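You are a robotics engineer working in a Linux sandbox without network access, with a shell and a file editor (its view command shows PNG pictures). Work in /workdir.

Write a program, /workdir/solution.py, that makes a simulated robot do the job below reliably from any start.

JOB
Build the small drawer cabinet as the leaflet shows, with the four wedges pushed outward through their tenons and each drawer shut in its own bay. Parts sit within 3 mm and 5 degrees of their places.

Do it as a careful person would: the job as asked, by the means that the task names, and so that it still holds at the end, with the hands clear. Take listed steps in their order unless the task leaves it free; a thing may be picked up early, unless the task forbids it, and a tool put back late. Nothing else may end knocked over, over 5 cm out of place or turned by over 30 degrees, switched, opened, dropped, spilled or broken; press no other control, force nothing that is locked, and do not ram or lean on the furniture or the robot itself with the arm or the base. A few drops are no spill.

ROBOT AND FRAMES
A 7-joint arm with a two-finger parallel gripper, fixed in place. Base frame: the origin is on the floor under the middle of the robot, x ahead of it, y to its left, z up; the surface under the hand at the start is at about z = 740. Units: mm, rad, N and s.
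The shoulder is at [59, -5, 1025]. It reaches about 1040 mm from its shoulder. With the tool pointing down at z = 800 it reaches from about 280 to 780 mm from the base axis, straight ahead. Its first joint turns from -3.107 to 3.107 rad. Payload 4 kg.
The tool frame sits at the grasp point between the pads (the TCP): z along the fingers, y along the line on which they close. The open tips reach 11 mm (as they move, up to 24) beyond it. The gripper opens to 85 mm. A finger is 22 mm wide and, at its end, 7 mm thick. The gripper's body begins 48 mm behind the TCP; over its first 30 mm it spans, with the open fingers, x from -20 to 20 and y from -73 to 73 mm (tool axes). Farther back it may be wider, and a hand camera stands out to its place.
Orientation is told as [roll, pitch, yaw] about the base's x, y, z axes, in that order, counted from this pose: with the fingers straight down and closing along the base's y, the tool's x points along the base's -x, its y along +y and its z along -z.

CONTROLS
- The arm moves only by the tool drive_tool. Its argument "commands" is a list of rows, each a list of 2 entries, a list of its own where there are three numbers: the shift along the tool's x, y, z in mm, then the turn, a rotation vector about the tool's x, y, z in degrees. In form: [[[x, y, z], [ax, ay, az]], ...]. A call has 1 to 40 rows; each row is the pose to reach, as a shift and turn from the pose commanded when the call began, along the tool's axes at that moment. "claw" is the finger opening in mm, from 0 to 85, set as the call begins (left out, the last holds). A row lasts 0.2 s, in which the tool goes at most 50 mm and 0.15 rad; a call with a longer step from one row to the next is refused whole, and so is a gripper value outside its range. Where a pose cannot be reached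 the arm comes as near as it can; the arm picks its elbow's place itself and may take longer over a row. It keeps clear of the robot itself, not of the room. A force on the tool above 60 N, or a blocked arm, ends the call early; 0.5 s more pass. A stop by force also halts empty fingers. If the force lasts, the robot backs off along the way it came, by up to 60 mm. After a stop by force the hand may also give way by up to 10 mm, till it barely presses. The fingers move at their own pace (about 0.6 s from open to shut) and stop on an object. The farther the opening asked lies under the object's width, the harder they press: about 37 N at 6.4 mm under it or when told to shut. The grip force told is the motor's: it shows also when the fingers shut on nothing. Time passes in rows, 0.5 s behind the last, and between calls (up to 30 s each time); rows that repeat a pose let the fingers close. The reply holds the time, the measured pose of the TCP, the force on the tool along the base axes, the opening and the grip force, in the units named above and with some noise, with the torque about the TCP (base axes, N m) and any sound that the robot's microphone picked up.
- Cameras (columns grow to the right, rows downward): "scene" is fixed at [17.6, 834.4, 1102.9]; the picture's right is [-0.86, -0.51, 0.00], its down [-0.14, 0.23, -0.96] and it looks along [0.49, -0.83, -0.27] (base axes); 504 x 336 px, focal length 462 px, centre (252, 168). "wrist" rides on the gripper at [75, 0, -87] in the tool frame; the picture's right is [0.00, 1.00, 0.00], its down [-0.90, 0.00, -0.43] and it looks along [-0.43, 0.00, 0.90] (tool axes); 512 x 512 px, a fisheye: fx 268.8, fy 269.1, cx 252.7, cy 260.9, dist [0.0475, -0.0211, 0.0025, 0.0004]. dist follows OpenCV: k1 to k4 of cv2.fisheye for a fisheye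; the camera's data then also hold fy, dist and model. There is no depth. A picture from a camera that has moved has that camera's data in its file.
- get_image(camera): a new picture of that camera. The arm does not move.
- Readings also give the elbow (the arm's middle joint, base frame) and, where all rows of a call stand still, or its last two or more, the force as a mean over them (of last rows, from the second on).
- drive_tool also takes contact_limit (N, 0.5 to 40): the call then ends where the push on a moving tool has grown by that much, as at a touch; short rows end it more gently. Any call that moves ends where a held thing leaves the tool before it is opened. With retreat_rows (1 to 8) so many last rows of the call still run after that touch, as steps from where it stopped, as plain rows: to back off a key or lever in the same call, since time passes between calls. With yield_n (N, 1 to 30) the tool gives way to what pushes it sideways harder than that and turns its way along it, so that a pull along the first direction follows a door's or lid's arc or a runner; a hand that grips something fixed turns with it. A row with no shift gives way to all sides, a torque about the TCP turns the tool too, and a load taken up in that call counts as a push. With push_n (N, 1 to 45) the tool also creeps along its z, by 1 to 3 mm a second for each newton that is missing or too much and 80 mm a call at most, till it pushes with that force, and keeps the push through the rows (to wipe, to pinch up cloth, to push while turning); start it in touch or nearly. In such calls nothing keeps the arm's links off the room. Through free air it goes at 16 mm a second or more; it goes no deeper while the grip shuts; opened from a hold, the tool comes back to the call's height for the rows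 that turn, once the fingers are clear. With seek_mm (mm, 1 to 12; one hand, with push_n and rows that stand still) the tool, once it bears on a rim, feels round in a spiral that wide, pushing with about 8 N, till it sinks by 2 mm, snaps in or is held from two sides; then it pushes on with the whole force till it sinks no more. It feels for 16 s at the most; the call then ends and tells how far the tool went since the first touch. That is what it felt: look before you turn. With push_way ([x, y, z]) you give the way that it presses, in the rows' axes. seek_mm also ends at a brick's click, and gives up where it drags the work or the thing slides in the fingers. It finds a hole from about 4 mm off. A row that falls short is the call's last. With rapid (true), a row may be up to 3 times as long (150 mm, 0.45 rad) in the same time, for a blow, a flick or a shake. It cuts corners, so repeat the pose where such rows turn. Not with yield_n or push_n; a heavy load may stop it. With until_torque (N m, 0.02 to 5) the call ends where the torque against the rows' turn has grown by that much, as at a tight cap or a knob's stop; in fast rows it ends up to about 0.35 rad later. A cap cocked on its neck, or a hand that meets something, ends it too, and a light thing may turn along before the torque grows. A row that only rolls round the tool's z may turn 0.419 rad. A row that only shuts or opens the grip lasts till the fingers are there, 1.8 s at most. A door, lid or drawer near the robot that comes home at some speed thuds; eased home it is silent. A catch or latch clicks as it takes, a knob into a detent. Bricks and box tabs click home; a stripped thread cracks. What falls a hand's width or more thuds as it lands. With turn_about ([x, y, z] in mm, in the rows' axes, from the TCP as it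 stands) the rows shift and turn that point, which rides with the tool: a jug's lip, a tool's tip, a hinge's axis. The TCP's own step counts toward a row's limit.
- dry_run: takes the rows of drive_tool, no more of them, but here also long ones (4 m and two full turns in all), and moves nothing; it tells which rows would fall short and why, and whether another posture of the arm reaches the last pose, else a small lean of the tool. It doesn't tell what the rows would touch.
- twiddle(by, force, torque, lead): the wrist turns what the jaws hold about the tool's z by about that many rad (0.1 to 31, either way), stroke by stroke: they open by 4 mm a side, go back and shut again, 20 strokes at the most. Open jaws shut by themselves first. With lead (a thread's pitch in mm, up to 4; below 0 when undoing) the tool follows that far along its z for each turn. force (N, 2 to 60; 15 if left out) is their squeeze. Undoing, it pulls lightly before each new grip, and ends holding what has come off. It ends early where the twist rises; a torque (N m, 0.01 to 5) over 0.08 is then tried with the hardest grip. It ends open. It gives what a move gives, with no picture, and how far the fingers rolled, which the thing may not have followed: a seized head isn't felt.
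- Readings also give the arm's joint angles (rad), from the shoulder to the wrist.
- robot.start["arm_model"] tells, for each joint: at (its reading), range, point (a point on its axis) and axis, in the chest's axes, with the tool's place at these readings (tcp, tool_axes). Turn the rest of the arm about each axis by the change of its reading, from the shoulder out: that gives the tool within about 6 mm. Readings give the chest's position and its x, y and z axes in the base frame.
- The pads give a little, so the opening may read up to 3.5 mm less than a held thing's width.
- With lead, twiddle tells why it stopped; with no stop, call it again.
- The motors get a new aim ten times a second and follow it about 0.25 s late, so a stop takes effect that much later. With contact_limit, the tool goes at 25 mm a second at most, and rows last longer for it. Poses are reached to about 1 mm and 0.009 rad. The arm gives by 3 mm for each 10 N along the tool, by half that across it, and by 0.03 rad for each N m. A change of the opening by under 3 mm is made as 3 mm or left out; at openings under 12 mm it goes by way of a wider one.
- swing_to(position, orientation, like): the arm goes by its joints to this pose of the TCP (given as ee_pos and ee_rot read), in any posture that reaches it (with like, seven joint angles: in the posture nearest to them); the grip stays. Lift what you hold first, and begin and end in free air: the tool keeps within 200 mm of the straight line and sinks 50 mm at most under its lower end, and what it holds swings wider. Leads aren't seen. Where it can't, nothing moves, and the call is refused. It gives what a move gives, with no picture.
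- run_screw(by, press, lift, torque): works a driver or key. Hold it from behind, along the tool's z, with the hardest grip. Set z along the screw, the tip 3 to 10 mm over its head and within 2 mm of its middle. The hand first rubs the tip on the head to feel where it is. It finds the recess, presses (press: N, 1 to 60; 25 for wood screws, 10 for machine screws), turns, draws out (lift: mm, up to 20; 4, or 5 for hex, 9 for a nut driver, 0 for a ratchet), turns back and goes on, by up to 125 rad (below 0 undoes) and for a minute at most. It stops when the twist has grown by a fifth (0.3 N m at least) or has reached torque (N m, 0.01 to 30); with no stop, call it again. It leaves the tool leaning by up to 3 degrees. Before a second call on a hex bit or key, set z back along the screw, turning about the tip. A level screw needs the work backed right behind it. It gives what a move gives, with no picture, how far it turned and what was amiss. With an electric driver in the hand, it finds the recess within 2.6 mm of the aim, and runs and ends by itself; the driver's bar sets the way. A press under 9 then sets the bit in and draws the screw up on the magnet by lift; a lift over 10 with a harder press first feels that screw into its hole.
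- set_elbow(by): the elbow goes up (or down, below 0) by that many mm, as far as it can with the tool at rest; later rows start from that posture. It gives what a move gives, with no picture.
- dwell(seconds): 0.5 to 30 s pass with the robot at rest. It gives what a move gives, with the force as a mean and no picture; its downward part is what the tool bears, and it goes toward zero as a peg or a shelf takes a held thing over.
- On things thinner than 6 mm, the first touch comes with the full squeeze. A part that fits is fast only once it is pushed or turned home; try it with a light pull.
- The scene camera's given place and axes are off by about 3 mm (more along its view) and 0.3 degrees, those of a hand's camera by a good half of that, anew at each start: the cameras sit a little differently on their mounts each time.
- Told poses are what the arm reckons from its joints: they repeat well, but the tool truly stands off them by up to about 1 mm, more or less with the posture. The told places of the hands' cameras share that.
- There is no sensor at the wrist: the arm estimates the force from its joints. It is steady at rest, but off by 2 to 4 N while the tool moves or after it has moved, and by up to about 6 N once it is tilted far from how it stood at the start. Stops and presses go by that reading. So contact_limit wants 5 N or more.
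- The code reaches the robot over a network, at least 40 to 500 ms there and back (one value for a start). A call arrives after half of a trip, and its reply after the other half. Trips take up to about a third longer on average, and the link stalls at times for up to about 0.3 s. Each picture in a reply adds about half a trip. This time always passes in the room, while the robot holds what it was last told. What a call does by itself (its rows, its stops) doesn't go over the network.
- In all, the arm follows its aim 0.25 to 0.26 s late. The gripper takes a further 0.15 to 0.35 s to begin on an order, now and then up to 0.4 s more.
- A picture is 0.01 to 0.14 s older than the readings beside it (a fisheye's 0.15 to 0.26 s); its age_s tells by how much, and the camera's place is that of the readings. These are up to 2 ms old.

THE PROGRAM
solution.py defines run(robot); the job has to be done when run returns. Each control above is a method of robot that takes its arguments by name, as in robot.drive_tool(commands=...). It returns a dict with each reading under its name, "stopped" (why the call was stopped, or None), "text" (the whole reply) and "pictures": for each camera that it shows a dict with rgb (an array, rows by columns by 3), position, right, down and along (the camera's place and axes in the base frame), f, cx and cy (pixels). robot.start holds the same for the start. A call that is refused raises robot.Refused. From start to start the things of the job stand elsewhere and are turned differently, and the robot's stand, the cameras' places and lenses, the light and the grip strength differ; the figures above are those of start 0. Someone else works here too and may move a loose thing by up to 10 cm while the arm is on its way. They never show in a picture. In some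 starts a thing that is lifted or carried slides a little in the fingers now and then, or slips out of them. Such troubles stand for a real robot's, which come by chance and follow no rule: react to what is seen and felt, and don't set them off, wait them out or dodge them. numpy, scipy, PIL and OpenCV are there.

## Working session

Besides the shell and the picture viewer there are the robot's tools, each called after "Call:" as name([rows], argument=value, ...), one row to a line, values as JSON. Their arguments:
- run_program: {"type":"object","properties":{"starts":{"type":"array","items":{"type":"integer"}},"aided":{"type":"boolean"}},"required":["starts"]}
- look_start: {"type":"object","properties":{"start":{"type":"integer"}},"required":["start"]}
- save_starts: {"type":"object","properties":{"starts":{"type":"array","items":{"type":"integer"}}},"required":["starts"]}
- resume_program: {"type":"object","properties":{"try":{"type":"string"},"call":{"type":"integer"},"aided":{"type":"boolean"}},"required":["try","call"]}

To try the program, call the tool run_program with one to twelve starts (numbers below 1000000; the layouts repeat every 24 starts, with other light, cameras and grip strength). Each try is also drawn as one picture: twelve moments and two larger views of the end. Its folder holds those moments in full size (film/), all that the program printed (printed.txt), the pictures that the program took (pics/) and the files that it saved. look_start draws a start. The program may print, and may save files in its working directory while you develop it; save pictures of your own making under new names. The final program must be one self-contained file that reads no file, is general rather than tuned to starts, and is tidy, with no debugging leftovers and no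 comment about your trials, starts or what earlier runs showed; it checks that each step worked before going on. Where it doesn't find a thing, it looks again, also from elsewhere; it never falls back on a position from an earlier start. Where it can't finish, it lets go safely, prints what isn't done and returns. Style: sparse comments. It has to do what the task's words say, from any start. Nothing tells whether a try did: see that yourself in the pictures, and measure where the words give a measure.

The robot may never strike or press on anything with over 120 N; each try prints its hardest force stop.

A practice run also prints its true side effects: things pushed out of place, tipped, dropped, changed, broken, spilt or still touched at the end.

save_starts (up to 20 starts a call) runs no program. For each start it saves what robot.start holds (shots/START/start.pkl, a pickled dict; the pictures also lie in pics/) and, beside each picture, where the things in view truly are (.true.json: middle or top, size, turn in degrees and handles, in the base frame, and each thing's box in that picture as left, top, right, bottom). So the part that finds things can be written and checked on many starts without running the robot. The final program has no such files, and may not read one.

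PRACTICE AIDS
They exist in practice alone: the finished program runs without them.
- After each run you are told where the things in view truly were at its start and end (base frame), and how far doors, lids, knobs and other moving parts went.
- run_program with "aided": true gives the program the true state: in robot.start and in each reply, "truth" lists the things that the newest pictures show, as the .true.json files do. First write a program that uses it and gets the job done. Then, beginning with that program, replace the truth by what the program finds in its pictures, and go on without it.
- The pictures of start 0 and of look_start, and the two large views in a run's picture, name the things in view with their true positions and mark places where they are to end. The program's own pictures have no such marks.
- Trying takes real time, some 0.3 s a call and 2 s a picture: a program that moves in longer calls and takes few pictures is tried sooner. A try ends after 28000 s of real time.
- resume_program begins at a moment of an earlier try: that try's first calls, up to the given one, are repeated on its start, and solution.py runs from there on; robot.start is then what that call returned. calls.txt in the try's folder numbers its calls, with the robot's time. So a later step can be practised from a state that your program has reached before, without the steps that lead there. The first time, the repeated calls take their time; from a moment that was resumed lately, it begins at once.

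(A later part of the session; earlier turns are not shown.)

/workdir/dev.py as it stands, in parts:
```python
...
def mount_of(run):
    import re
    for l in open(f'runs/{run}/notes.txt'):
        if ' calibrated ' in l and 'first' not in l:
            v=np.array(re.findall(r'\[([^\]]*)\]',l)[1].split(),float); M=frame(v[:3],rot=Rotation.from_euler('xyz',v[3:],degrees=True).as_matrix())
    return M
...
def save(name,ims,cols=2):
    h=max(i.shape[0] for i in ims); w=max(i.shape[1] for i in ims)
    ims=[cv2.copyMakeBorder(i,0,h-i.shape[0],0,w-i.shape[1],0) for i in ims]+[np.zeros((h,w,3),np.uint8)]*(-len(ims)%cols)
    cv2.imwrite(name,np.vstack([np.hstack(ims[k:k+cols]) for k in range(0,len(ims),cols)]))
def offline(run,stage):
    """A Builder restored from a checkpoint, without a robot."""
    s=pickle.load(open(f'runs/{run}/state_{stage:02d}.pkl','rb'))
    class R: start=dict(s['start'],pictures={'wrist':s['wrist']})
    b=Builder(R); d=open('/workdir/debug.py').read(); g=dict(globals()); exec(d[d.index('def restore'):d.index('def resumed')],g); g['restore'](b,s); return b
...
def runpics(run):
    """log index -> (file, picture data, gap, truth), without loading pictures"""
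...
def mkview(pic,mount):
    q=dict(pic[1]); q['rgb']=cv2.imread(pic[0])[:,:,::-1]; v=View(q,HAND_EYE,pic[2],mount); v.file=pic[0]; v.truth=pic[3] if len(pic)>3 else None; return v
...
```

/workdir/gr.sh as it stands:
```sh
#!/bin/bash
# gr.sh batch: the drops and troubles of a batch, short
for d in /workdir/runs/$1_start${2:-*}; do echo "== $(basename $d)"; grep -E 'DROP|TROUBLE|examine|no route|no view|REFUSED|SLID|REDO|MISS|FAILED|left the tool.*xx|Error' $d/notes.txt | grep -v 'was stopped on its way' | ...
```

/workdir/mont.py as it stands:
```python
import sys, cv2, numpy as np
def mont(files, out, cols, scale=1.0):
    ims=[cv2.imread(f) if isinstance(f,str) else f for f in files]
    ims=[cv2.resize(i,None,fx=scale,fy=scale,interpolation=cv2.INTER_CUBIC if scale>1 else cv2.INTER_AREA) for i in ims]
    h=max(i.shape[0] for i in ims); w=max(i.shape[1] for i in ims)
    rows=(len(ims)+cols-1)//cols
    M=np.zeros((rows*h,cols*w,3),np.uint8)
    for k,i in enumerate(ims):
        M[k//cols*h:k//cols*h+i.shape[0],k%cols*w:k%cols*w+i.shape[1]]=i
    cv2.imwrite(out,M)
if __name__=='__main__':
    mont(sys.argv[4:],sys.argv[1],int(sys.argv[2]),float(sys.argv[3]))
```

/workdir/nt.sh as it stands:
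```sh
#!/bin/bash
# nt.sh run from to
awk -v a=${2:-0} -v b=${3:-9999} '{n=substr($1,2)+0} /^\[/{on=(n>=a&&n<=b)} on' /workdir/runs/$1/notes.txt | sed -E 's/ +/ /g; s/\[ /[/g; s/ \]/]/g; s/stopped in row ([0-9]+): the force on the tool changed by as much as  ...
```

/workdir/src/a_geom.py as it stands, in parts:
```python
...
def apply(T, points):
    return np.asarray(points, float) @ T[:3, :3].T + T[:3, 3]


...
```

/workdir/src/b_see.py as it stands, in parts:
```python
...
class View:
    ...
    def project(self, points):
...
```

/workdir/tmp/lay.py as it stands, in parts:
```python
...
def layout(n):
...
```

Call:
run_program(starts=[38,43,45,116,145,128,142,120,127,213])

```text
start 38: the program ran to its end; ended at 1166 s after 539 calls; force stops 0; side effects: none; picture: runs/040_start38/film.png
truly, at the start (base frame, mm): cabinet plinth middle [565.0, 257.0, 752.0], turned -47.0 degrees; left cabinet side middle [313.0, 570.0, 850.0], turned -45.0 degrees; right cabinet side middle [348.0, 535.0, 850.0], turned -45.0 degrees; white back panel middle [655.0, 330.0, 822.0], turned -45.0 degrees; brown divider middle [385.0, 498.0, 775.0], turned -45.0 degrees; brown divider middle [416.0, 467.0, 775.0], turned -45.0 degrees; brown divider middle [447.0, 436.0, 775.0], turned -45.0 degrees; brown divider middle [478.0, 404.0, 775.0], turned -45.0 degrees; lipped shelf middle [714.0, -28.0, 751.0], turned -44.0 degrees; lipped shelf middle [808.0, 18.0, 751.0], turned -46.0 degrees; crested top board middle [886.0, 114.0, 769.0], turned -42.0 degrees; dark wedge middle [407.0, 238.0, 748.0], turned -168.0 degrees; dark wedge middle [274.0, 366.0, 748.0], turned 157.0 degrees; dark wedge middle [521.0, 100.0, 748.0], turned -120.0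 degrees; dark wedge middle [677.0, 142.0, 748.0], turned -123.0 degrees; blue drawer middle [184.0, 511.0, 760.0], turned 124.0 degrees
truly, at the end (base frame, mm): cabinet plinth middle [584.0, 240.0, 752.0], turned -25.0 degrees; left cabinet side middle [488.0, 284.0, 850.0], turned -25.0 degrees; right cabinet side middle [679.0, 196.0, 850.0], turned -25.0 degrees; brown divider middle [583.0, 238.0, 891.0], turned -25.0 degrees; brown divider middle [583.0, 239.0, 836.0], turned -25.0 degrees; lipped shelf middle [582.0, 236.0, 817.0], turned -25.0 degrees; lipped shelf middle [582.0, 236.0, 872.0], turned -25.0 degrees; crested top board middle [584.0, 240.0, 945.0], turned -25.0 degrees; dark wedge middle [484.0, 265.0, 936.0], turned 155.0 degrees; dark wedge middle [668.0, 179.0, 936.0], turned -25.0 degrees; dark wedge middle [685.0, 216.0, 936.0], turned -25.0 degrees; dark wedge middle [500.0, 301.0, 936.0], turned 155.0 degrees; blue drawer middle [516.0, 258.0, 784.0], turned -25.0 degrees; red drawer middle [579.0, 229.0, 784.0], turned -25.0 degrees; yellow drawer middle [641.0, 200.0, 784.0], turned -25.0 degrees

start 43: the program ran to its end; ended at 1269 s after 493 calls; force stops 0; side effects: kc wedge1 is still touched; picture: runs/040_start43/film.png
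truly, at the start (base frame, mm): cabinet plinth middle [568.0, 342.0, 752.0], turned -31.0 degrees; left cabinet side middle [313.0, 641.0, 850.0], turned -45.0 degrees; right cabinet side middle [348.0, 605.0, 850.0], turned -45.0 degrees; white back panel middle [655.0, 401.0, 822.0], turned -45.0 degrees; brown divider middle [385.0, 569.0, 775.0], turned -45.0 degrees; brown divider middle [416.0, 537.0, 775.0], turned -45.0 degrees; brown divider middle [447.0, 506.0, 775.0], turned -45.0 degrees; brown divider middle [478.0, 475.0, 775.0], turned -45.0 degrees; lipped shelf middle [711.0, 18.0, 751.0], turned -47.0 degrees; lipped shelf middle [782.0, 116.0, 751.0], turned -48.0 degrees; crested top board middle [896.0, 172.0, 769.0], turned -44.0 degrees; dark wedge middle [400.0, 321.0, 748.0], turned 91.0 degrees; dark wedge middle [467.0, 262.0, 748.0], turned -27.0 degrees; dark wedge middle [512.0, 216.0, 748.0], turned 4.0 degrees; dark wedge middle [548.0, 162.0, 748.0], turned -65.0 degrees; blue drawer middle [728.0, 606.0, 760.0], turned 111.0 degrees
truly, at the end (base frame, mm): cabinet plinth middle [573.0, 311.0, 752.0], turned -35.0 degrees; left cabinet side middle [487.0, 372.0, 851.0], turned -35.0 degrees; right cabinet side middle [659.0, 250.0, 850.0], turned -35.0 degrees; brown divider middle [571.0, 310.0, 836.0], turned -35.0 degrees; brown divider middle [543.0, 329.0, 781.0], turned -35.0 degrees; brown divider middle [600.0, 289.0, 781.0], turned -35.0 degrees; lipped shelf middle [570.0, 307.0, 873.0], turned -35.0 degrees; lipped shelf middle [570.0, 307.0, 818.0], turned -35.0 degrees; crested top board middle [572.0, 311.0, 945.0], turned -35.0 degrees; dark wedge middle [400.0, 321.0, 748.0], turned 91.0 degrees; dark wedge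 middle [410.0, 71.0, 1166.0], turned -135.0 degrees; dark wedge middle [501.0, 386.0, 936.0], turned 145.0 degrees; blue drawer middle [728.0, 606.0, 760.0], turned 111.0 degrees; red drawer middle [290.0, 437.0, 760.0], turned -53.0 degrees; yellow drawer middle [381.0, 401.0, 760.0], turned -44.0 degrees
Stopped: the arm finds no way. Not done: wedge, wedge, blue drawer, red drawer, yellow drawer

start 45: the program ran to its end; ended at 1589 s after 723 calls; force stops 0; side effects: none; picture: runs/040_start45/film.png
truly, at the start (base frame, mm): cabinet plinth middle [638.0, 242.0, 752.0], turned -45.0 degrees; left cabinet side middle [383.0, 570.0, 850.0], turned -45.0 degrees; right cabinet side middle [419.0, 535.0, 850.0], turned -45.0 degrees; white back panel middle [726.0, 330.0, 822.0], turned -45.0 degrees; brown divider middle [455.0, 498.0, 775.0], turned -45.0 degrees; brown divider middle [486.0, 467.0, 775.0], turned -45.0 degrees; brown divider middle [518.0, 436.0, 775.0], turned -45.0 degrees; brown divider middle [549.0, 404.0, 775.0], turned -45.0 degrees; lipped shelf middle [762.0, -39.0, 751.0], turned 127.0 degrees; lipped shelf middle [834.0, 65.0, 751.0], turned -49.0 degrees; crested top board middle [957.0, 110.0, 769.0], turned -45.0 degrees; dark wedge middle [748.0, 470.0, 748.0], turned 179.0 degrees; dark wedge middle [585.0, 170.0, 748.0], turned 153.0 degrees; dark wedge middle [703.0, 293.0, 748.0], turned -48.0 degrees; dark wedge middle [612.0, 88.0, 748.0], turned 167.0 degrees; blue drawer middle [275.0, 505.0, 760.0], turned 87.0 degrees
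truly, at the end (base frame, mm): cabinet plinth middle [638.0, 242.0, 752.0], turned -45.0 degrees; left cabinet side middle [564.0, 316.0, 851.0], turned -45.0 degrees; right cabinet side middle [713.0, 167.0, 850.0], turned -45.0 degrees; lipped shelf middle [635.0, 238.0, 873.0], turned -45.0 degrees; lipped shelf middle [634.0, 238.0, 818.0], turned -45.0 degrees; crested top board middle [639.0, 242.0, 945.0], turned -45.0 degrees; dark wedge middle [553.0, 300.0, 936.0], turned 135.0 degrees; dark wedge middle [581.0, 328.0, 936.0], turned 135.0 degrees; dark wedge middle [696.0, 156.0, 936.0], turned -45.0 degrees; dark wedge middle [724.0, 185.0, 936.0], turned -45.0 degrees; blue drawer middle [581.0, 283.0, 784.0], turned -45.0 degrees; red drawer middle [629.0, 234.0, 784.0], turned -45.0 degrees; yellow drawer middle [678.0, 185.0, 784.0], turned -45.0 degrees

start 116: the program ran to its end; ended at 1109 s after 531 calls; force stops 0; side effects: none; picture: runs/040_start116/film.png
truly, at the start (base frame, mm): cabinet plinth middle [540.0, 285.0, 752.0], turned -43.0 degrees; left cabinet side middle [277.0, 605.0, 850.0], turned -45.0 degrees; right cabinet side middle [312.0, 570.0, 850.0], turned -45.0 degrees; white back panel middle [620.0, 366.0, 822.0], turned -45.0 degrees; brown divider middle [349.0, 533.0, 775.0], turned -45.0 degrees; brown divider middle [380.0, 502.0, 775.0], turned -45.0 degrees; brown divider middle [411.0, 471.0, 775.0], turned -45.0 degrees; brown divider middle [443.0, 440.0, 775.0], turned -45.0 degrees; lipped shelf middle [659.0, 10.0, 751.0], turned -45.0 degrees; lipped shelf middle [734.0, 94.0, 751.0], turned -50.0 degrees; crested top board middle [840.0, 185.0, 769.0], turned -54.0 degrees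; dark wedge middle [361.0, 225.0, 748.0], turned -59.0 degrees; dark wedge middle [387.0, 296.0, 748.0], turned 162.0 degrees; dark wedge middle [522.0, 165.0, 748.0], turned -53.0 degrees; dark wedge middle [466.0, 189.0, 748.0], turned 74.0 degrees; blue drawer middle [151.0, 575.0, 760.0], turned -27.0 degrees
truly, at the end (base frame, mm): cabinet plinth middle [558.0, 269.0, 752.0], turned -35.0 degrees; left cabinet side middle [472.0, 328.0, 850.0], turned -34.0 degrees; right cabinet side middle [645.0, 209.0, 850.0], turned -35.0 degrees; brown divider middle [557.0, 267.0, 891.0], turned -35.0 degrees; brown divider middle [557.0, 267.0, 836.0], turned -35.0 degrees; lipped shelf middle [556.0, 264.0, 872.0], turned -35.0 degrees; lipped shelf middle [555.0, 264.0, 817.0], turned -34.0 degrees; crested top board middle [558.0, 269.0, 945.0], turned -35.0 degrees; dark wedge middle [485.0, 344.0, 936.0], turned 145.0 degrees; dark wedge middle [463.0, 311.0, 936.0], turned 145.0 degrees; dark wedge middle [631.0, 194.0, 936.0], turned -35.0 degrees; dark wedge middle [654.0, 227.0, 936.0], turned -35.0 degrees; blue drawer middle [494.0, 298.0, 784.0], turned -35.0 degrees; red drawer middle [552.0, 259.0, 784.0], turned -35.0 degrees; yellow drawer middle [609.0, 219.0, 784.0], turned -35.0 degrees

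start 145: the program ran to its end; ended at 1122 s after 493 calls; force stops 0; side effects: none; picture: runs/040_start145/film.png
truly, at the start (base frame, mm): cabinet plinth middle [546.0, 126.0, 752.0], turned -44.0 degrees; left cabinet side middle [277.0, 464.0, 850.0], turned -45.0 degrees; right cabinet side middle [312.0, 429.0, 850.0], turned -45.0 degrees; white back panel middle [620.0, 224.0, 822.0], turned -45.0 degrees; brown divider middle [349.0, 392.0, 775.0], turned -45.0 degrees; brown divider middle [380.0, 361.0, 775.0], turned -45.0 degrees; brown divider middle [411.0, 330.0, 775.0], turned -45.0 degrees; brown divider middle [443.0, 298.0, 775.0], turned -45.0 degrees; lipped shelf middle [685.0, -150.0, 751.0], turned -40.0 degrees; lipped shelf middle [736.0, -54.0, 751.0], turned -45.0 degrees; crested top board middle [833.0, 27.0, 769.0], turned -45.0 degrees; dark wedge middle [388.0, 212.0, 748.0], turned 125.0 degrees; dark wedge middle [443.0, 83.0, 748.0], turned -60.0 degrees; dark wedge middle [479.0, 14.0, 748.0], turned 48.0 degrees; dark wedge middle [560.0, -66.0, 748.0], turned -145.0 degrees; blue drawer middle [176.0, 436.0, 760.0], turned -134.0 degrees
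truly, at the end (base frame, mm): cabinet plinth middle [546.0, 126.0, 752.0], turned -44.0 degrees; left cabinet side middle [471.0, 199.0, 851.0], turned -44.0 degrees; right cabinet side middle [622.0, 52.0, 851.0], turned -44.0 degrees; brown divider middle [545.0, 124.0, 836.0], turned -44.0 degrees; lipped shelf middle [543.0, 122.0, 873.0], turned -44.0 degrees; lipped shelf middle [543.0, 122.0, 818.0], turned -44.0 degrees; crested top board middle [547.0, 126.0, 945.0], turned -44.0 degrees; dark wedge middle [606.0, 40.0, 936.0], turned -44.0 degrees; dark wedge middle [487.0, 211.0, 936.0], turned 136.0 degrees; dark wedge middle [634.0, 70.0, 936.0], turned -44.0 degrees; dark wedge middle [460.0, 183.0, 936.0], turned 136.0 degrees; blue drawer middle [489.0, 165.0, 784.0], turned -44.0 degrees; red drawer middle [539.0, 117.0, 784.0], turned -44.0 degrees; yellow drawer middle [588.0, 69.0, 784.0], turned -44.0 degrees

start 128: the program ran to its end; ended at 1051 s after 488 calls; force stops 0; side effects: none; picture: runs/040_start128/film.png
truly, at the start (base frame, mm): cabinet plinth middle [568.0, 248.0, 752.0], turned -47.0 degrees; left cabinet side middle [312.0, 570.0, 850.0], turned -45.0 degrees; right cabinet side middle [348.0, 535.0, 850.0], turned -45.0 degrees; white back panel middle [655.0, 330.0, 822.0], turned -45.0 degrees; brown divider middle [385.0, 498.0, 775.0], turned -45.0 degrees; brown divider middle [416.0, 467.0, 775.0], turned -45.0 degrees; brown divider middle [447.0, 436.0, 775.0], turned -45.0 degrees; brown divider middle [478.0, 405.0, 775.0], turned -45.0 degrees; lipped shelf middle [693.0, -12.0, 751.0], turned -49.0 degrees; lipped shelf middle [775.0, 62.0, 751.0], turned -41.0 degrees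; crested top board middle [886.0, 170.0, 769.0], turned -62.0 degrees; dark wedge middle [423.0, 253.0, 748.0], turned -149.0 degrees; dark wedge middle [621.0, -47.0, 748.0], turned 115.0 degrees; dark wedge middle [541.0, 139.0, 748.0], turned 99.0 degrees; dark wedge middle [498.0, 93.0, 748.0], turned -53.0 degrees; blue drawer middle [169.0, 549.0, 760.0], turned -114.0 degrees
truly, at the end (base frame, mm): cabinet plinth middle [586.0, 232.0, 752.0], turned -25.0 degrees; left cabinet side middle [491.0, 277.0, 850.0], turned -25.0 degrees; right cabinet side middle [682.0, 189.0, 851.0], turned -25.0 degrees; lipped shelf middle [584.0, 228.0, 818.0], turned -25.0 degrees; crested top board middle [587.0, 233.0, 945.0], turned -25.0 degrees; dark wedge middle [686.0, 209.0, 936.0], turned -26.0 degrees; dark wedge middle [669.0, 173.0, 936.0], turned -28.0 degrees; dark wedge middle [485.0, 258.0, 936.0], turned 156.0 degrees; dark wedge middle [502.0, 294.0, 936.0], turned 156.0 degrees; blue drawer middle [518.0, 251.0, 784.0], turned -25.0 degrees; red drawer middle [581.0, 222.0, 784.0], turned -25.0 degrees; yellow drawer middle [644.0, 193.0, 784.0], turned -25.0 degrees

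start 142: the program ran to its end; ended at 1371 s after 581 calls; force stops 0; side effects: none; picture: runs/040_start142/film.png
truly, at the start (base frame, mm): cabinet plinth middle [565.0, 211.0, 752.0], turned -45.0 degrees; left cabinet side middle [277.0, 535.0, 850.0], turned -45.0 degrees; right cabinet side middle [312.0, 499.0, 850.0], turned -45.0 degrees; white back panel middle [620.0, 295.0, 822.0], turned -45.0 degrees; brown divider middle [349.0, 463.0, 775.0], turned -45.0 degrees; brown divider middle [380.0, 431.0, 775.0], turned -45.0 degrees; brown divider middle [411.0, 400.0, 775.0], turned -45.0 degrees; brown divider middle [443.0, 369.0, 775.0], turned -45.0 degrees; lipped shelf middle [692.0, -89.0, 751.0], turned -39.0 degrees; lipped shelf middle [736.0, 17.0, 751.0], turned -45.0 degrees; crested top board middle [834.0, 85.0, 769.0], turned -45.0 degrees; dark wedge middle [475.0, 79.0, 748.0], turned -71.0 degrees; dark wedge middle [356.0, 223.0, 748.0], turned -53.0 degrees; dark wedge middle [414.0, 152.0, 748.0], turned -101.0 degrees; dark wedge middle [563.0, -11.0, 748.0], turned -51.0 degrees; blue drawer middle [293.0, 303.0, 760.0], turned -79.0 degrees
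truly, at the end (base frame, mm): cabinet plinth middle [537.0, 214.0, 752.0], turned -31.0 degrees; left cabinet side middle [447.0, 268.0, 850.0], turned -31.0 degrees; right cabinet side middle [628.0, 160.0, 850.0], turned -31.0 degrees; brown divider middle [559.0, 199.0, 819.0], turned 7.0 degrees; lipped shelf middle [534.0, 210.0, 872.0], turned -31.0 degrees; lipped shelf middle [535.0, 210.0, 817.0], turned -31.0 degrees; crested top board middle [538.0, 215.0, 945.0], turned -31.0 degrees; dark wedge middle [636.0, 179.0, 936.0], turned -31.0 degrees; dark wedge middle [463.0, 282.0, 936.0], turned 149.0 degrees; dark wedge middle [439.0, 250.0, 936.0], turned 149.0 degrees; dark wedge middle [615.0, 144.0, 936.0], turned -31.0 degrees; blue drawer middle [472.0, 240.0, 784.0], turned -31.0 degrees; red drawer middle [531.0, 204.0, 784.0], turned -31.0 degrees; yellow drawer middle [590.0, 168.0, 784.0], turned -31.0 degrees

start 120: the program ran to its end; ended at 1618 s after 626 calls; force stops 0; side effects: none; picture: runs/040_start120/film.png
truly, at the start (base frame, mm): cabinet plinth middle [522.0, -30.0, 752.0], turned -90.0 degrees; left cabinet side middle [574.0, 382.0, 850.0], turned -90.0 degrees; right cabinet side middle [574.0, 332.0, 850.0], turned -90.0 degrees; white back panel middle [647.0, -30.0, 822.0], turned -90.0 degrees; brown divider middle [574.0, 280.0, 775.0], turned -90.0 degrees; brown divider middle [574.0, 236.0, 775.0], turned -90.0 degrees; brown divider middle [574.0, 192.0, 775.0], turned -90.0 degrees; brown divider middle [574.0, 148.0, 775.0], turned -90.0 degrees; lipped shelf middle [433.0, -275.0, 751.0], turned 92.0 degrees; lipped shelf middle [548.0, -369.0, 751.0], turned 88.0 degrees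; crested top board middle [662.0, -288.0, 769.0], turned -91.0 degrees; dark wedge middle [410.0, 36.0, 748.0], turned 96.0 degrees; dark wedge middle [725.0, 121.0, 748.0], turned -51.0 degrees; dark wedge middle [395.0, -30.0, 748.0], turned 23.0 degrees; dark wedge middle [600.0, -9.0, 748.0], turned -88.0 degrees; blue drawer middle [474.0, 407.0, 760.0], turned 176.0 degrees
truly, at the end (base frame, mm): cabinet plinth middle [505.0, -56.0, 752.0], turned -50.0 degrees; left cabinet side middle [438.0, 25.0, 851.0], turned -50.0 degrees; right cabinet side middle [573.0, -136.0, 851.0], turned -50.0 degrees; lipped shelf middle [502.0, -58.0, 818.0], turned -50.0 degrees; lipped shelf middle [502.0, -58.0, 873.0], turned -50.0 degrees; crested top board middle [506.0, -55.0, 945.0], turned -50.0 degrees; dark wedge middle [455.0, 36.0, 936.0], turned 131.0 degrees; dark wedge middle [556.0, -146.0, 936.0], turned -50.0 degrees; dark wedge middle [424.0, 10.0, 936.0], turned 130.0 degrees; dark wedge middle [587.0, -120.0, 936.0], turned -50.0 degrees; blue drawer middle [452.0, -10.0, 784.0], turned -50.0 degrees; red drawer middle [496.0, -63.0, 784.0], turned -50.0 degrees; yellow drawer middle [540.0, -115.0, 784.0], turned -50.0 degrees

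start 127: the program ran to its end; ended at 1218 s after 525 calls; force stops 0; side effects: none; picture: runs/040_start127/film.png
truly, at the start (base frame, mm): cabinet plinth middle [301.0, 314.0, 752.0], turned 141.0 degrees; left cabinet side middle [65.0, 676.0, 850.0], turned -45.0 degrees; right cabinet side middle [100.0, 641.0, 850.0], turned -45.0 degrees; white back panel middle [408.0, 436.0, 822.0], turned -45.0 degrees; brown divider middle [137.0, 604.0, 775.0], turned -45.0 degrees; brown divider middle [168.0, 573.0, 775.0], turned -45.0 degrees; brown divider middle [199.0, 542.0, 775.0], turned -45.0 degrees; brown divider middle [230.0, 511.0, 775.0], turned -45.0 degrees; lipped shelf middle [460.0, 72.0, 751.0], turned -46.0 degrees; lipped shelf middle [536.0, 162.0, 751.0], turned -49.0 degrees; crested top board middle [651.0, 246.0, 769.0], turned -53.0 degrees; dark wedge middle [141.0, 409.0, 748.0], turned -104.0 degrees; dark wedge middle [47.0, 404.0, 748.0], turned 132.0 degrees; dark wedge middle [200.0, 278.0, 748.0], turned -28.0 degrees; dark wedge middle [451.0, 293.0, 748.0], turned -34.0 degrees; blue drawer middle [-99.0, 601.0, 760.0], turned -110.0 degrees
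truly, at the end (base frame, mm): cabinet plinth middle [301.0, 314.0, 752.0], turned 141.0 degrees; left cabinet side middle [383.0, 249.0, 851.0], turned 141.0 degrees; right cabinet side middle [219.0, 381.0, 851.0], turned 141.0 degrees; white back panel middle [278.0, 285.0, 840.0], turned 141.0 degrees; lipped shelf middle [306.0, 320.0, 873.0], turned 141.0 degrees; lipped shelf middle [305.0, 319.0, 818.0], turned 141.0 degrees; crested top board middle [301.0, 314.0, 945.0], turned -39.0 degrees; dark wedge middle [210.0, 363.0, 936.0], turned 141.0 degrees; dark wedge middle [234.0, 395.0, 936.0], turned 141.0 degrees; dark wedge middle [393.0, 267.0, 936.0], turned -39.0 degrees; dark wedge middle [368.0, 235.0, 936.0], turned -39.0 degrees; blue drawer middle [363.0, 281.0, 784.0], turned 141.0 degrees; red drawer middle [309.0, 324.0, 784.0], turned 141.0 degrees; yellow drawer middle [255.0, 369.0, 784.0], turned 141.0 degrees

start 213: the program ran to its end; ended at 2623 s after 868 calls; force stops 0; side effects: none; picture: runs/040_start213/film.png
truly, at the start (base frame, mm): cabinet plinth middle [638.0, 242.0, 752.0], turned -45.0 degrees; left cabinet side middle [383.0, 570.0, 850.0], turned -45.0 degrees; right cabinet side middle [419.0, 535.0, 850.0], turned -45.0 degrees; white back panel middle [726.0, 330.0, 822.0], turned -45.0 degrees; brown divider middle [455.0, 498.0, 775.0], turned -45.0 degrees; brown divider middle [486.0, 467.0, 775.0], turned -45.0 degrees; brown divider middle [518.0, 436.0, 775.0], turned -45.0 degrees; brown divider middle [549.0, 404.0, 775.0], turned -45.0 degrees; lipped shelf middle [762.0, -39.0, 751.0], turned 127.0 degrees; lipped shelf middle [834.0, 65.0, 751.0], turned -49.0 degrees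; crested top board middle [957.0, 110.0, 769.0], turned -45.0 degrees; dark wedge middle [748.0, 470.0, 748.0], turned 179.0 degrees; dark wedge middle [585.0, 170.0, 748.0], turned 153.0 degrees; dark wedge middle [703.0, 293.0, 748.0], turned -48.0 degrees; dark wedge middle [612.0, 88.0, 748.0], turned 167.0 degrees; blue drawer middle [275.0, 505.0, 760.0], turned 87.0 degrees
truly, at the end (base frame, mm): cabinet plinth middle [641.0, 240.0, 752.0], turned -46.0 degrees; left cabinet side middle [567.0, 316.0, 850.0], turned -45.0 degrees; right cabinet side middle [715.0, 166.0, 850.0], turned -45.0 degrees; white back panel middle [667.0, 268.0, 840.0], turned -45.0 degrees; brown divider middle [455.0, 498.0, 775.0], turned -45.0 degrees; brown divider middle [615.0, 263.0, 781.0], turned -46.0 degrees; brown divider middle [663.0, 214.0, 781.0], turned -45.0 degrees; brown divider middle [606.0, 385.0, 760.0], turned 112.0 degrees; lipped shelf middle [762.0, -39.0, 751.0], turned 127.0 degrees; lipped shelf middle [638.0, 237.0, 817.0], turned -46.0 degrees; crested top board middle [957.0, 110.0, 769.0], turned -45.0 degrees; dark wedge middle [748.0, 470.0, 748.0], turned 179.0 degrees; dark wedge middle [585.0, 170.0, 748.0], turned 153.0 degrees; dark wedge middle [479.0, 343.0, 748.0], turned 164.0 degrees; dark wedge middle [612.0, 88.0, 748.0], turned 167.0 degrees; blue drawer middle [275.0, 505.0, 760.0], turned 87.0 degrees
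Stopped: there is no way to move the divider on. Not done: lower divider, upper shelf, upper divider, top, wedge, wedge, wedge, wedge, blue drawer, red drawer, yellow drawer
```

```bash
cd /workdir && W=140 ./gr.sh 040 | head -120
```

```text
== 040_start116
[90 180] MISS True -1.6678796759075083
[101 196] MISS True -1.5833787073816177
[112 212] MISS True -1.564185428514542
[114 216] TROUBLE the back does not go in 
[168 350] REDO
== 040_start120
[71 170] examine [1.46, 1.39] 0.07 [434 -154 740 -0 -0 -73.] 
[82 200] examine [1.39, 1.37, 1.4] 0.0 [433 -155 738 -1 -2 -73.] 
[212 541] REDO
[392 913] MISS False 0.4563241617567093
[445 1024] TROUBLE the wedge has moved 
[537 1264] no route [450.53 -190.53 803.6 180 24.01 -140.15] [0.76 0.51 0.12 2.36 -1.4 -0.22 -2.45]
[539 1286] REFUSED it found no way there; nothing moved
[543 1293] TROUBLE the arm finds no way 
[562 1391] no route [449.39 -191.14 802.8 -180 31.8 -139.98] [-0.04 0.89 -0.77 1.87 -2.88 -0.29 0.89]
[564 1409] REFUSED it found no way there; nothing moved
[569 1417] TROUBLE the arm finds no way 
[576 1441] no view
== 040_start127
[80 179] no route [221.66 379.86 969.39 180 0.01 -39.12] [1.6 0.9 0.33 0.63 -0.26 1.64 0.96]
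[230 544] MISS False -0.06850020907968385
[390 867] no route [-121.23 610.07 816.22 180 24 160 ] [1.88 0.83 0.01 1.33 -0.01 0.98 -0.56]
[392 883] TROUBLE the arm finds no way 
[396 905] no route [-120.9 610.37 816.22 -180 24 159.94] [1.81 1.13 0.11 0.67 -0.25 1.66 -0.42]
[398 919] TROUBLE the arm finds no way 
[402 941] no route [-118.11 609.3 815.88 180 18 159.95] [1.81 1.13 0.12 0.67 -0.25 1.66 -0.41]
[404 956] TROUBLE the arm finds no way 
[408 978] no route [-92.2 599.7 813.43 180 0 -20.05] [1.85 1.14 0.28 0.68 -0.39 1.68 -0.36]
== 040_start128
[137 305] REDO
== 040_start142
[128 296] REDO
[130 301] TROUBLE the divider has moved 
[136 315] REDO
[144 331] MISS False 0.15638773595213387
[392 867] MISS True -0.2691075085249949
[396 877] TROUBLE the wedge lies too crooked in the fingers 
[444 1020] MISS True -0.4261169192724646
[457 1058] MISS True -0.02455598994582899
== 040_start145
[128 306] REDO
== 040_start213
[135 332] MISS True 0.2111361609136071
[172 409] REDO
[242 554] examine [1.21, 1.19] 0.0 [588 393 740 1 35 -56.] 
[264 619] examine [1.14, 1.21] 0.0 [587 395 740 0 40 -57.] 
[287 674] examine [1.15, 1.19] 0.0 [589 395 739 0 40 -58.] 
[309 729] examine [1.15, 1.16] 0.0 [591 396 740 0 40 -60.] 
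[331 786] examine [1.12, 1.21] 0.0 [593 397 740 0 40 -61.] 
[353 841] examine [1.16, 1.18] 0.0 [593 397 740 0 40 -62.] 
[375 893] examine [1.14, 1.19] 0.0 [595 397 740 0 40 -63.] 
[375 893] TROUBLE the lower divider is out of reach 
[404 1004] examine [1.03, 1.04] 0.0 [597 396 739 1 37 -63.] 
[430 1082] examine [1.06, 1.18] 0.0 [596 398 740 -0 40 -64.] 
[455 1167] examine [1.15, 1.09] 0.0 [597 397 739 -0 38 -65.] 
[480 1253] examine [1.14, 1.1] 0.0 [597 397 739 -0 39 -65.] 
[505 1327] examine [1.04, 1.19] 0.0 [598 397 739 1 37 -64.] 
[529 1389] examine [1.15, 1.21] 0.0 [597 398 740 0 41 -65.] 
[529 1389] TROUBLE the lower divider is out of reach 
[563 1489] examine [1.06, 1.18] 0.0 [598 399 740 0 41 -65.] 
[589 1581] examine [1.07, 1.04] 0.0 [599 398 740 -0 39 -67.] 
[614 1667] examine [1.14, 1.11] 0.0 [599 397 739 -0 39 -66.] 
[639 1754] examine [1.15, 1.1] 0.0 [600 397 739 -0 38 -67.] 
[664 1840] examine [1.15, 1.11] 0.0 [600 398 740 -1 39 -68.] 
[689 1952] examine [1.12, 1.11] 0.0 [600 398 739 -1 39 -68.] 
[689 1952] TROUBLE the lower divider is out of reach 
[718 2061] examine [1.14, 1.1] 0.0 [601 398 740 -0 40 -68.] 
[743 2156] examine [1.14, 1.11] 0.0 [601 398 740 -0 38 -68.] 
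[764 2247] examine [1.16, 1.05] 0.0 [601 398 739 -0 38 -68.] 
[789 2334] examine [1.13, 1.1] 0.0 [601 399 740 -0 39 -68.] 
[813 2425] examine [1.16, 1.11] 0.0 [602 398 740 -0 39 -69.] 
[834 2518] examine [1.14, 1.08] 0.0 [602 398 739 -0 39 -69.] 
[834 2518] TROUBLE the lower divider is out of reach 
[862 2592] examine [0.82, 0.85] 0.0 [893 340 742 -1 29 53.] 
[862 2592] TROUBLE there is no way to move the divider on 
[867 2615] FAILED there is no way to move the divider on
== 040_start38
[142 324] REDO
[393 846] MISS True -0.09238575858246999
[397 856] TROUBLE the wedge lies too crooked in the fingers 
== 040_start43
[114 300] MISS True 0.267200822067989
[130 334] REDO
[381 895] TROUBLE something has been moved 
[412 984] no route [602.59 266.58 987.5 180 0.17 -35.3 ] [0.79 0.74 0.47 1.72 2.7 -0.79 -0.89]
[414 1002] REFUSED it found no way there; nothing moved
[418 1009] TROUBLE the arm finds no way 
[418 1009] no route [616.13 152.27 811.3 -180 0.17 -165.05] [1 0.16 0.65 1.25 3.05 -1.77 -1.15]
[420 1022] REFUSED it found no way there; nothing moved
[424 1031] TROUBLE the arm finds no way 
[424 1031] no route [604.63 97.09 811.3 180 0.17 104.95] [1.01 0.16 0.67 1.25 3.04 -1.77 -1.15]
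[426 1046] REFUSED it found no way there; nothing moved
[430 1055] TROUBLE the arm finds no way 
[430 1055] no route [611.89 101.27 811.3 180 0.17 134.95] [0.99 0.16 0.64 1.25 3.05 -1.77 -1.16]
[432 1069] REFUSED it found no way there; nothing moved
[436 1077] TROUBLE the arm finds no way 
[436 1077] no route [616.09 108.53 811.3 -180 0.17 164.95] [1.01 0.16 0.66 1.25 3.04 -1.77 -1.15]
[438 1090] REFUSED it found no way there; nothing moved
[442 1099] TROUBLE the arm finds no way 
[442 1099] no route [616.1 116.91 811.3 -180 0.17 -165.05] [1.02 0.16 0.68 1.25 3.04 -1.77 -1.15]
[444 1112] REFUSED it found no way there; nothing moved
[448 1120] TROUBLE the arm finds no way 
[448 1120] no route [611.91 124.18 811.3 -180 0.17 -135.05] [1.04 0.16 0.7 1.25 3.04 -1.77 -1.14]
[450 1134] REFUSED it found no way there; nothing moved
[470 1189] no route [599.46 268.48 989 180 -12.09 -35.29] [0.45 1 0.38 1.1 2.93 -1.26 0.67]
[472 1209] REFUSED it found no way there; nothing moved
[476 1217] TROUBLE the arm finds no way 
[476 1217] FAILED the arm finds no way
[476 1217] no route [595.38 131.71 812.8 -180 -12.09 -75.05] [0.76 0.16 0.67 1.25 3.05 -1.77 0.68]
[478 1227] REFUSED it found no way there; nothing moved
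[482 1234] no route [614.81 127.1 812.8 -180 -12.09 -134.82] [0.75 0.15 0.67 1.25 3.05 -1.77 0.68]
[484 1246] REFUSED it found no way there; nothing moved
== 040_start45
[145 325] REDO
[188 415] TROUBLE something has been moved 
[197 435] REDO
[254 549] TROUBLE the lower divider hangs too low in the fingers 
[284 607] examine [1.19, 1.25] 0.0 [583 130 738 0 -1 -105.] 
[506 1075] examine [1.24, 1.39] 0.0 [445 387 743 -171 89 -126.] 
```

```bash
cd /workdir && W=200 ./nt.sh 040_start142 195 320 | grep -E "==|pushed|seated|ready|CHECK|overlook|stop" | cut -c1-190
```

```text
[196 437] overlook 0.63 828 [-0.75 0.51 -0.07] 
[196 437] seated lower shelf 0.74 0.77 193 [0.07 0.57 -0.4 0.27 -0.03 0.11] [0.04 0.78 -0.78 0.41 0 0.13] 
[196 437] CHECKPOINT 6 calls 195
[198 442] == lower divider [380.3 431.67 793.43 0.79 -0.] 22 0
[208 465] ready lower divider [-0.18 0.21 0.29 0.11 0.24 0.13] F [0.6 -0.1 1.2]
[210 468] pushed True F [-1.2 1.4 5.9] missing [-0.06 -0.6 -0.98] lean [-0 0.2 0.] 
[214 476] overlook 0.59 819 [-0.07 -0.04 0.] 
[214 476] seated lower divider 0.8 0.81 116 [0.38 0.86 0.06 -0.26 0.07 0.18] [0.32 0.25 0.11 -1.18 0.19 0.58] 
[214 476] CHECKPOINT 7 calls 213
[217 482] == upper shelf [660.35 -109.57 774.95 -0.67 0.] 20 0
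[227 502] ready upper shelf [0.41 -0.39 -0.06 -0.06 0.16 0.07] F [0.4 -1.2 -0.7]
[229 505] pushed True F [-1.3 -1.1 1.3] missing [-0.27 -0.74 0.19] lean [0.11 -0.11 -0.] 
[231 510] pushed True F [-0.4 0.6 -2.3] missing [-0.27 -0.53 0.28] lean [-0.04 -0.07 -0.08] 
[235 518] overlook 0.6 955 [0.89 -0.32 -0.04] 
[235 518] seated upper shelf 0.83 0.85 190 [0.31 0.76 -0.38 0.37 0.02 0.23] [0.4 1.15 -0.98 0.53 0.06 0.26] 
[235 518] CHECKPOINT 8 calls 234
[237 524] == upper divider [348.07 462.45 793.46 0.78 0.] 22 0
[247 544] ready upper divider [-0.2 0.54 -0.64 0.13 0.02 0.1] F [-2.5 -1.5 1.5]
[249 548] pushed True F [-1.4 -1.5 2.7] missing [-0.08 -0.25 -1.23] lean [-0.09 0.06 0.] 
[253 555] overlook 0.56 903 [-0.31 0.91 0.34] 
[253 555] seated upper divider 0.84 0.85 128 [0.32 -0.05 -0.22 -0.19 0.16 -0.07] [0.58 -0.58 0.18 -0.74 0.11 0.09] 
[253 555] CHECKPOINT 9 calls 252
[255 559] == top [828.03 91.66 782.72 -0.78 0.52] 28 0
[266 589] ready top [0.13 -0.21 -0.17 -0.15 0.18 -0.2] F [1.2 -1.8 -1.]
[268 592] pushed True F [-0.4 -0.5 -1.] missing [0.77 -0.39 0.13] lean [0.06 -0.21 0.03] 
[270 594] pushed True F [0.7 -0.4 2.9] missing [0.76 -0.36 -1.32] lean [0.07 -0.3 0.04] 
[274 603] overlook 0.71 190 [-0.32 -0.58 -0.22] 
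[274 603] seated top 0.94 0.94 228 [0.17 0.29 -0.15 0.05 0.02 -0.02] [0.2 0.3 -0.19 0.08 0.06 -0.01] 
[274 603] CHECKPOINT 10 calls 273
[276 608] == wedge [470.08 94.24 766.5 -1.23 0.] 24 0
[291 639] ready wedge [0.01 0.27 -0.18 -0.11 -0 0.02] F [-0.1 1.5 1.3]
[293 642] pushed True F [-1.1 0 3.5] missing [0.83 0.32 0.03] lean [-0.02 -0.05 0.] 
[295 644] pushed True F [-0.6 0.1 2.2] missing [1.03 -0.43 -0.26] lean [-0.04 -0.07 -0.] 
[299 653] overlook 0.6 822 [-0.53 0.01 0.06] 
[299 653] seated wedge 0.85 0.86 50 [-0.04 0.31 -0.12 -0.08 0.06 -0.14] [-0 0.37 -0.19 -0.18 0.09 -0.31] 
[299 653] CHECKPOINT 11 calls 298
[302 661] == wedge [343.48 238.5 768.25 -0.92 0.21] 24 0
[318 698] ready wedge [0.22 0.68 0.33 -0.06 0 -0.24] F [0.8 -0.3 3.5]
[320 701] pushed True F [0.4 -2.9 3.1] missing [-1.08 -0.35 0.19] lean [-0.01 -0.02 0.] 
```

```bash
cd /workdir && ./r - <<'E'
from dev import *
im=cv2.imread('runs/040_start142/film.png'); print(im.shape); print(sorted(os.listdir('runs/040_start142/film')))
cv2.imwrite('tmp/a.png',im[int(im.shape[0]*0.55):])
E
```

```text
(1000, 1280, 3)
['00_0s.png', '01_38s.png', '02_91s.png', '03_140s.png', '04_205s.png', '05_309s.png', '06_476s.png', '07_661s.png', '08_864s.png', '09_1011s.png', '10_1216s.png', '11_1371s.png']
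```

View /workdir/tmp/a.png

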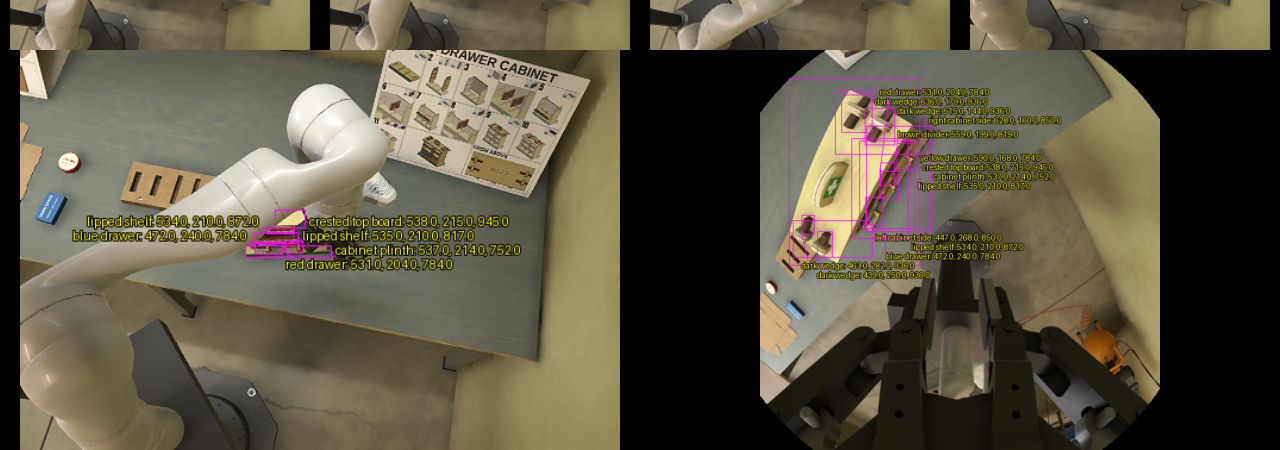

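```bash
cd /workdir && ./r - <<'E'
from dev import *
run='040_start142'; pics,L=runpics(run); M=mount_of(run)
b=offline(run,7); site=b.layout.cabinet.T
ims=[]
for k in (214,222,226,229,231,235,253,274):
    k=min(pics,key=lambda j:abs(j-k)); v=mkview(pics[k],M); c=v.project(apply(site,(0,-10,95))); c=np.clip(c,110,402).astype(int)
    im=cv2.resize(v.rgb[c[1]-110:c[1]+110,c[0]-110:c[0]+110,::-1].astype(np.uint8),None,fx=1.5,fy=1.5); cv2.putText(im,str(k),(5,18),0,0.6,(0,255,255),2); ims.append(im)
save('tmp/a.png',ims,4)
E
```

```text
(no output)
```

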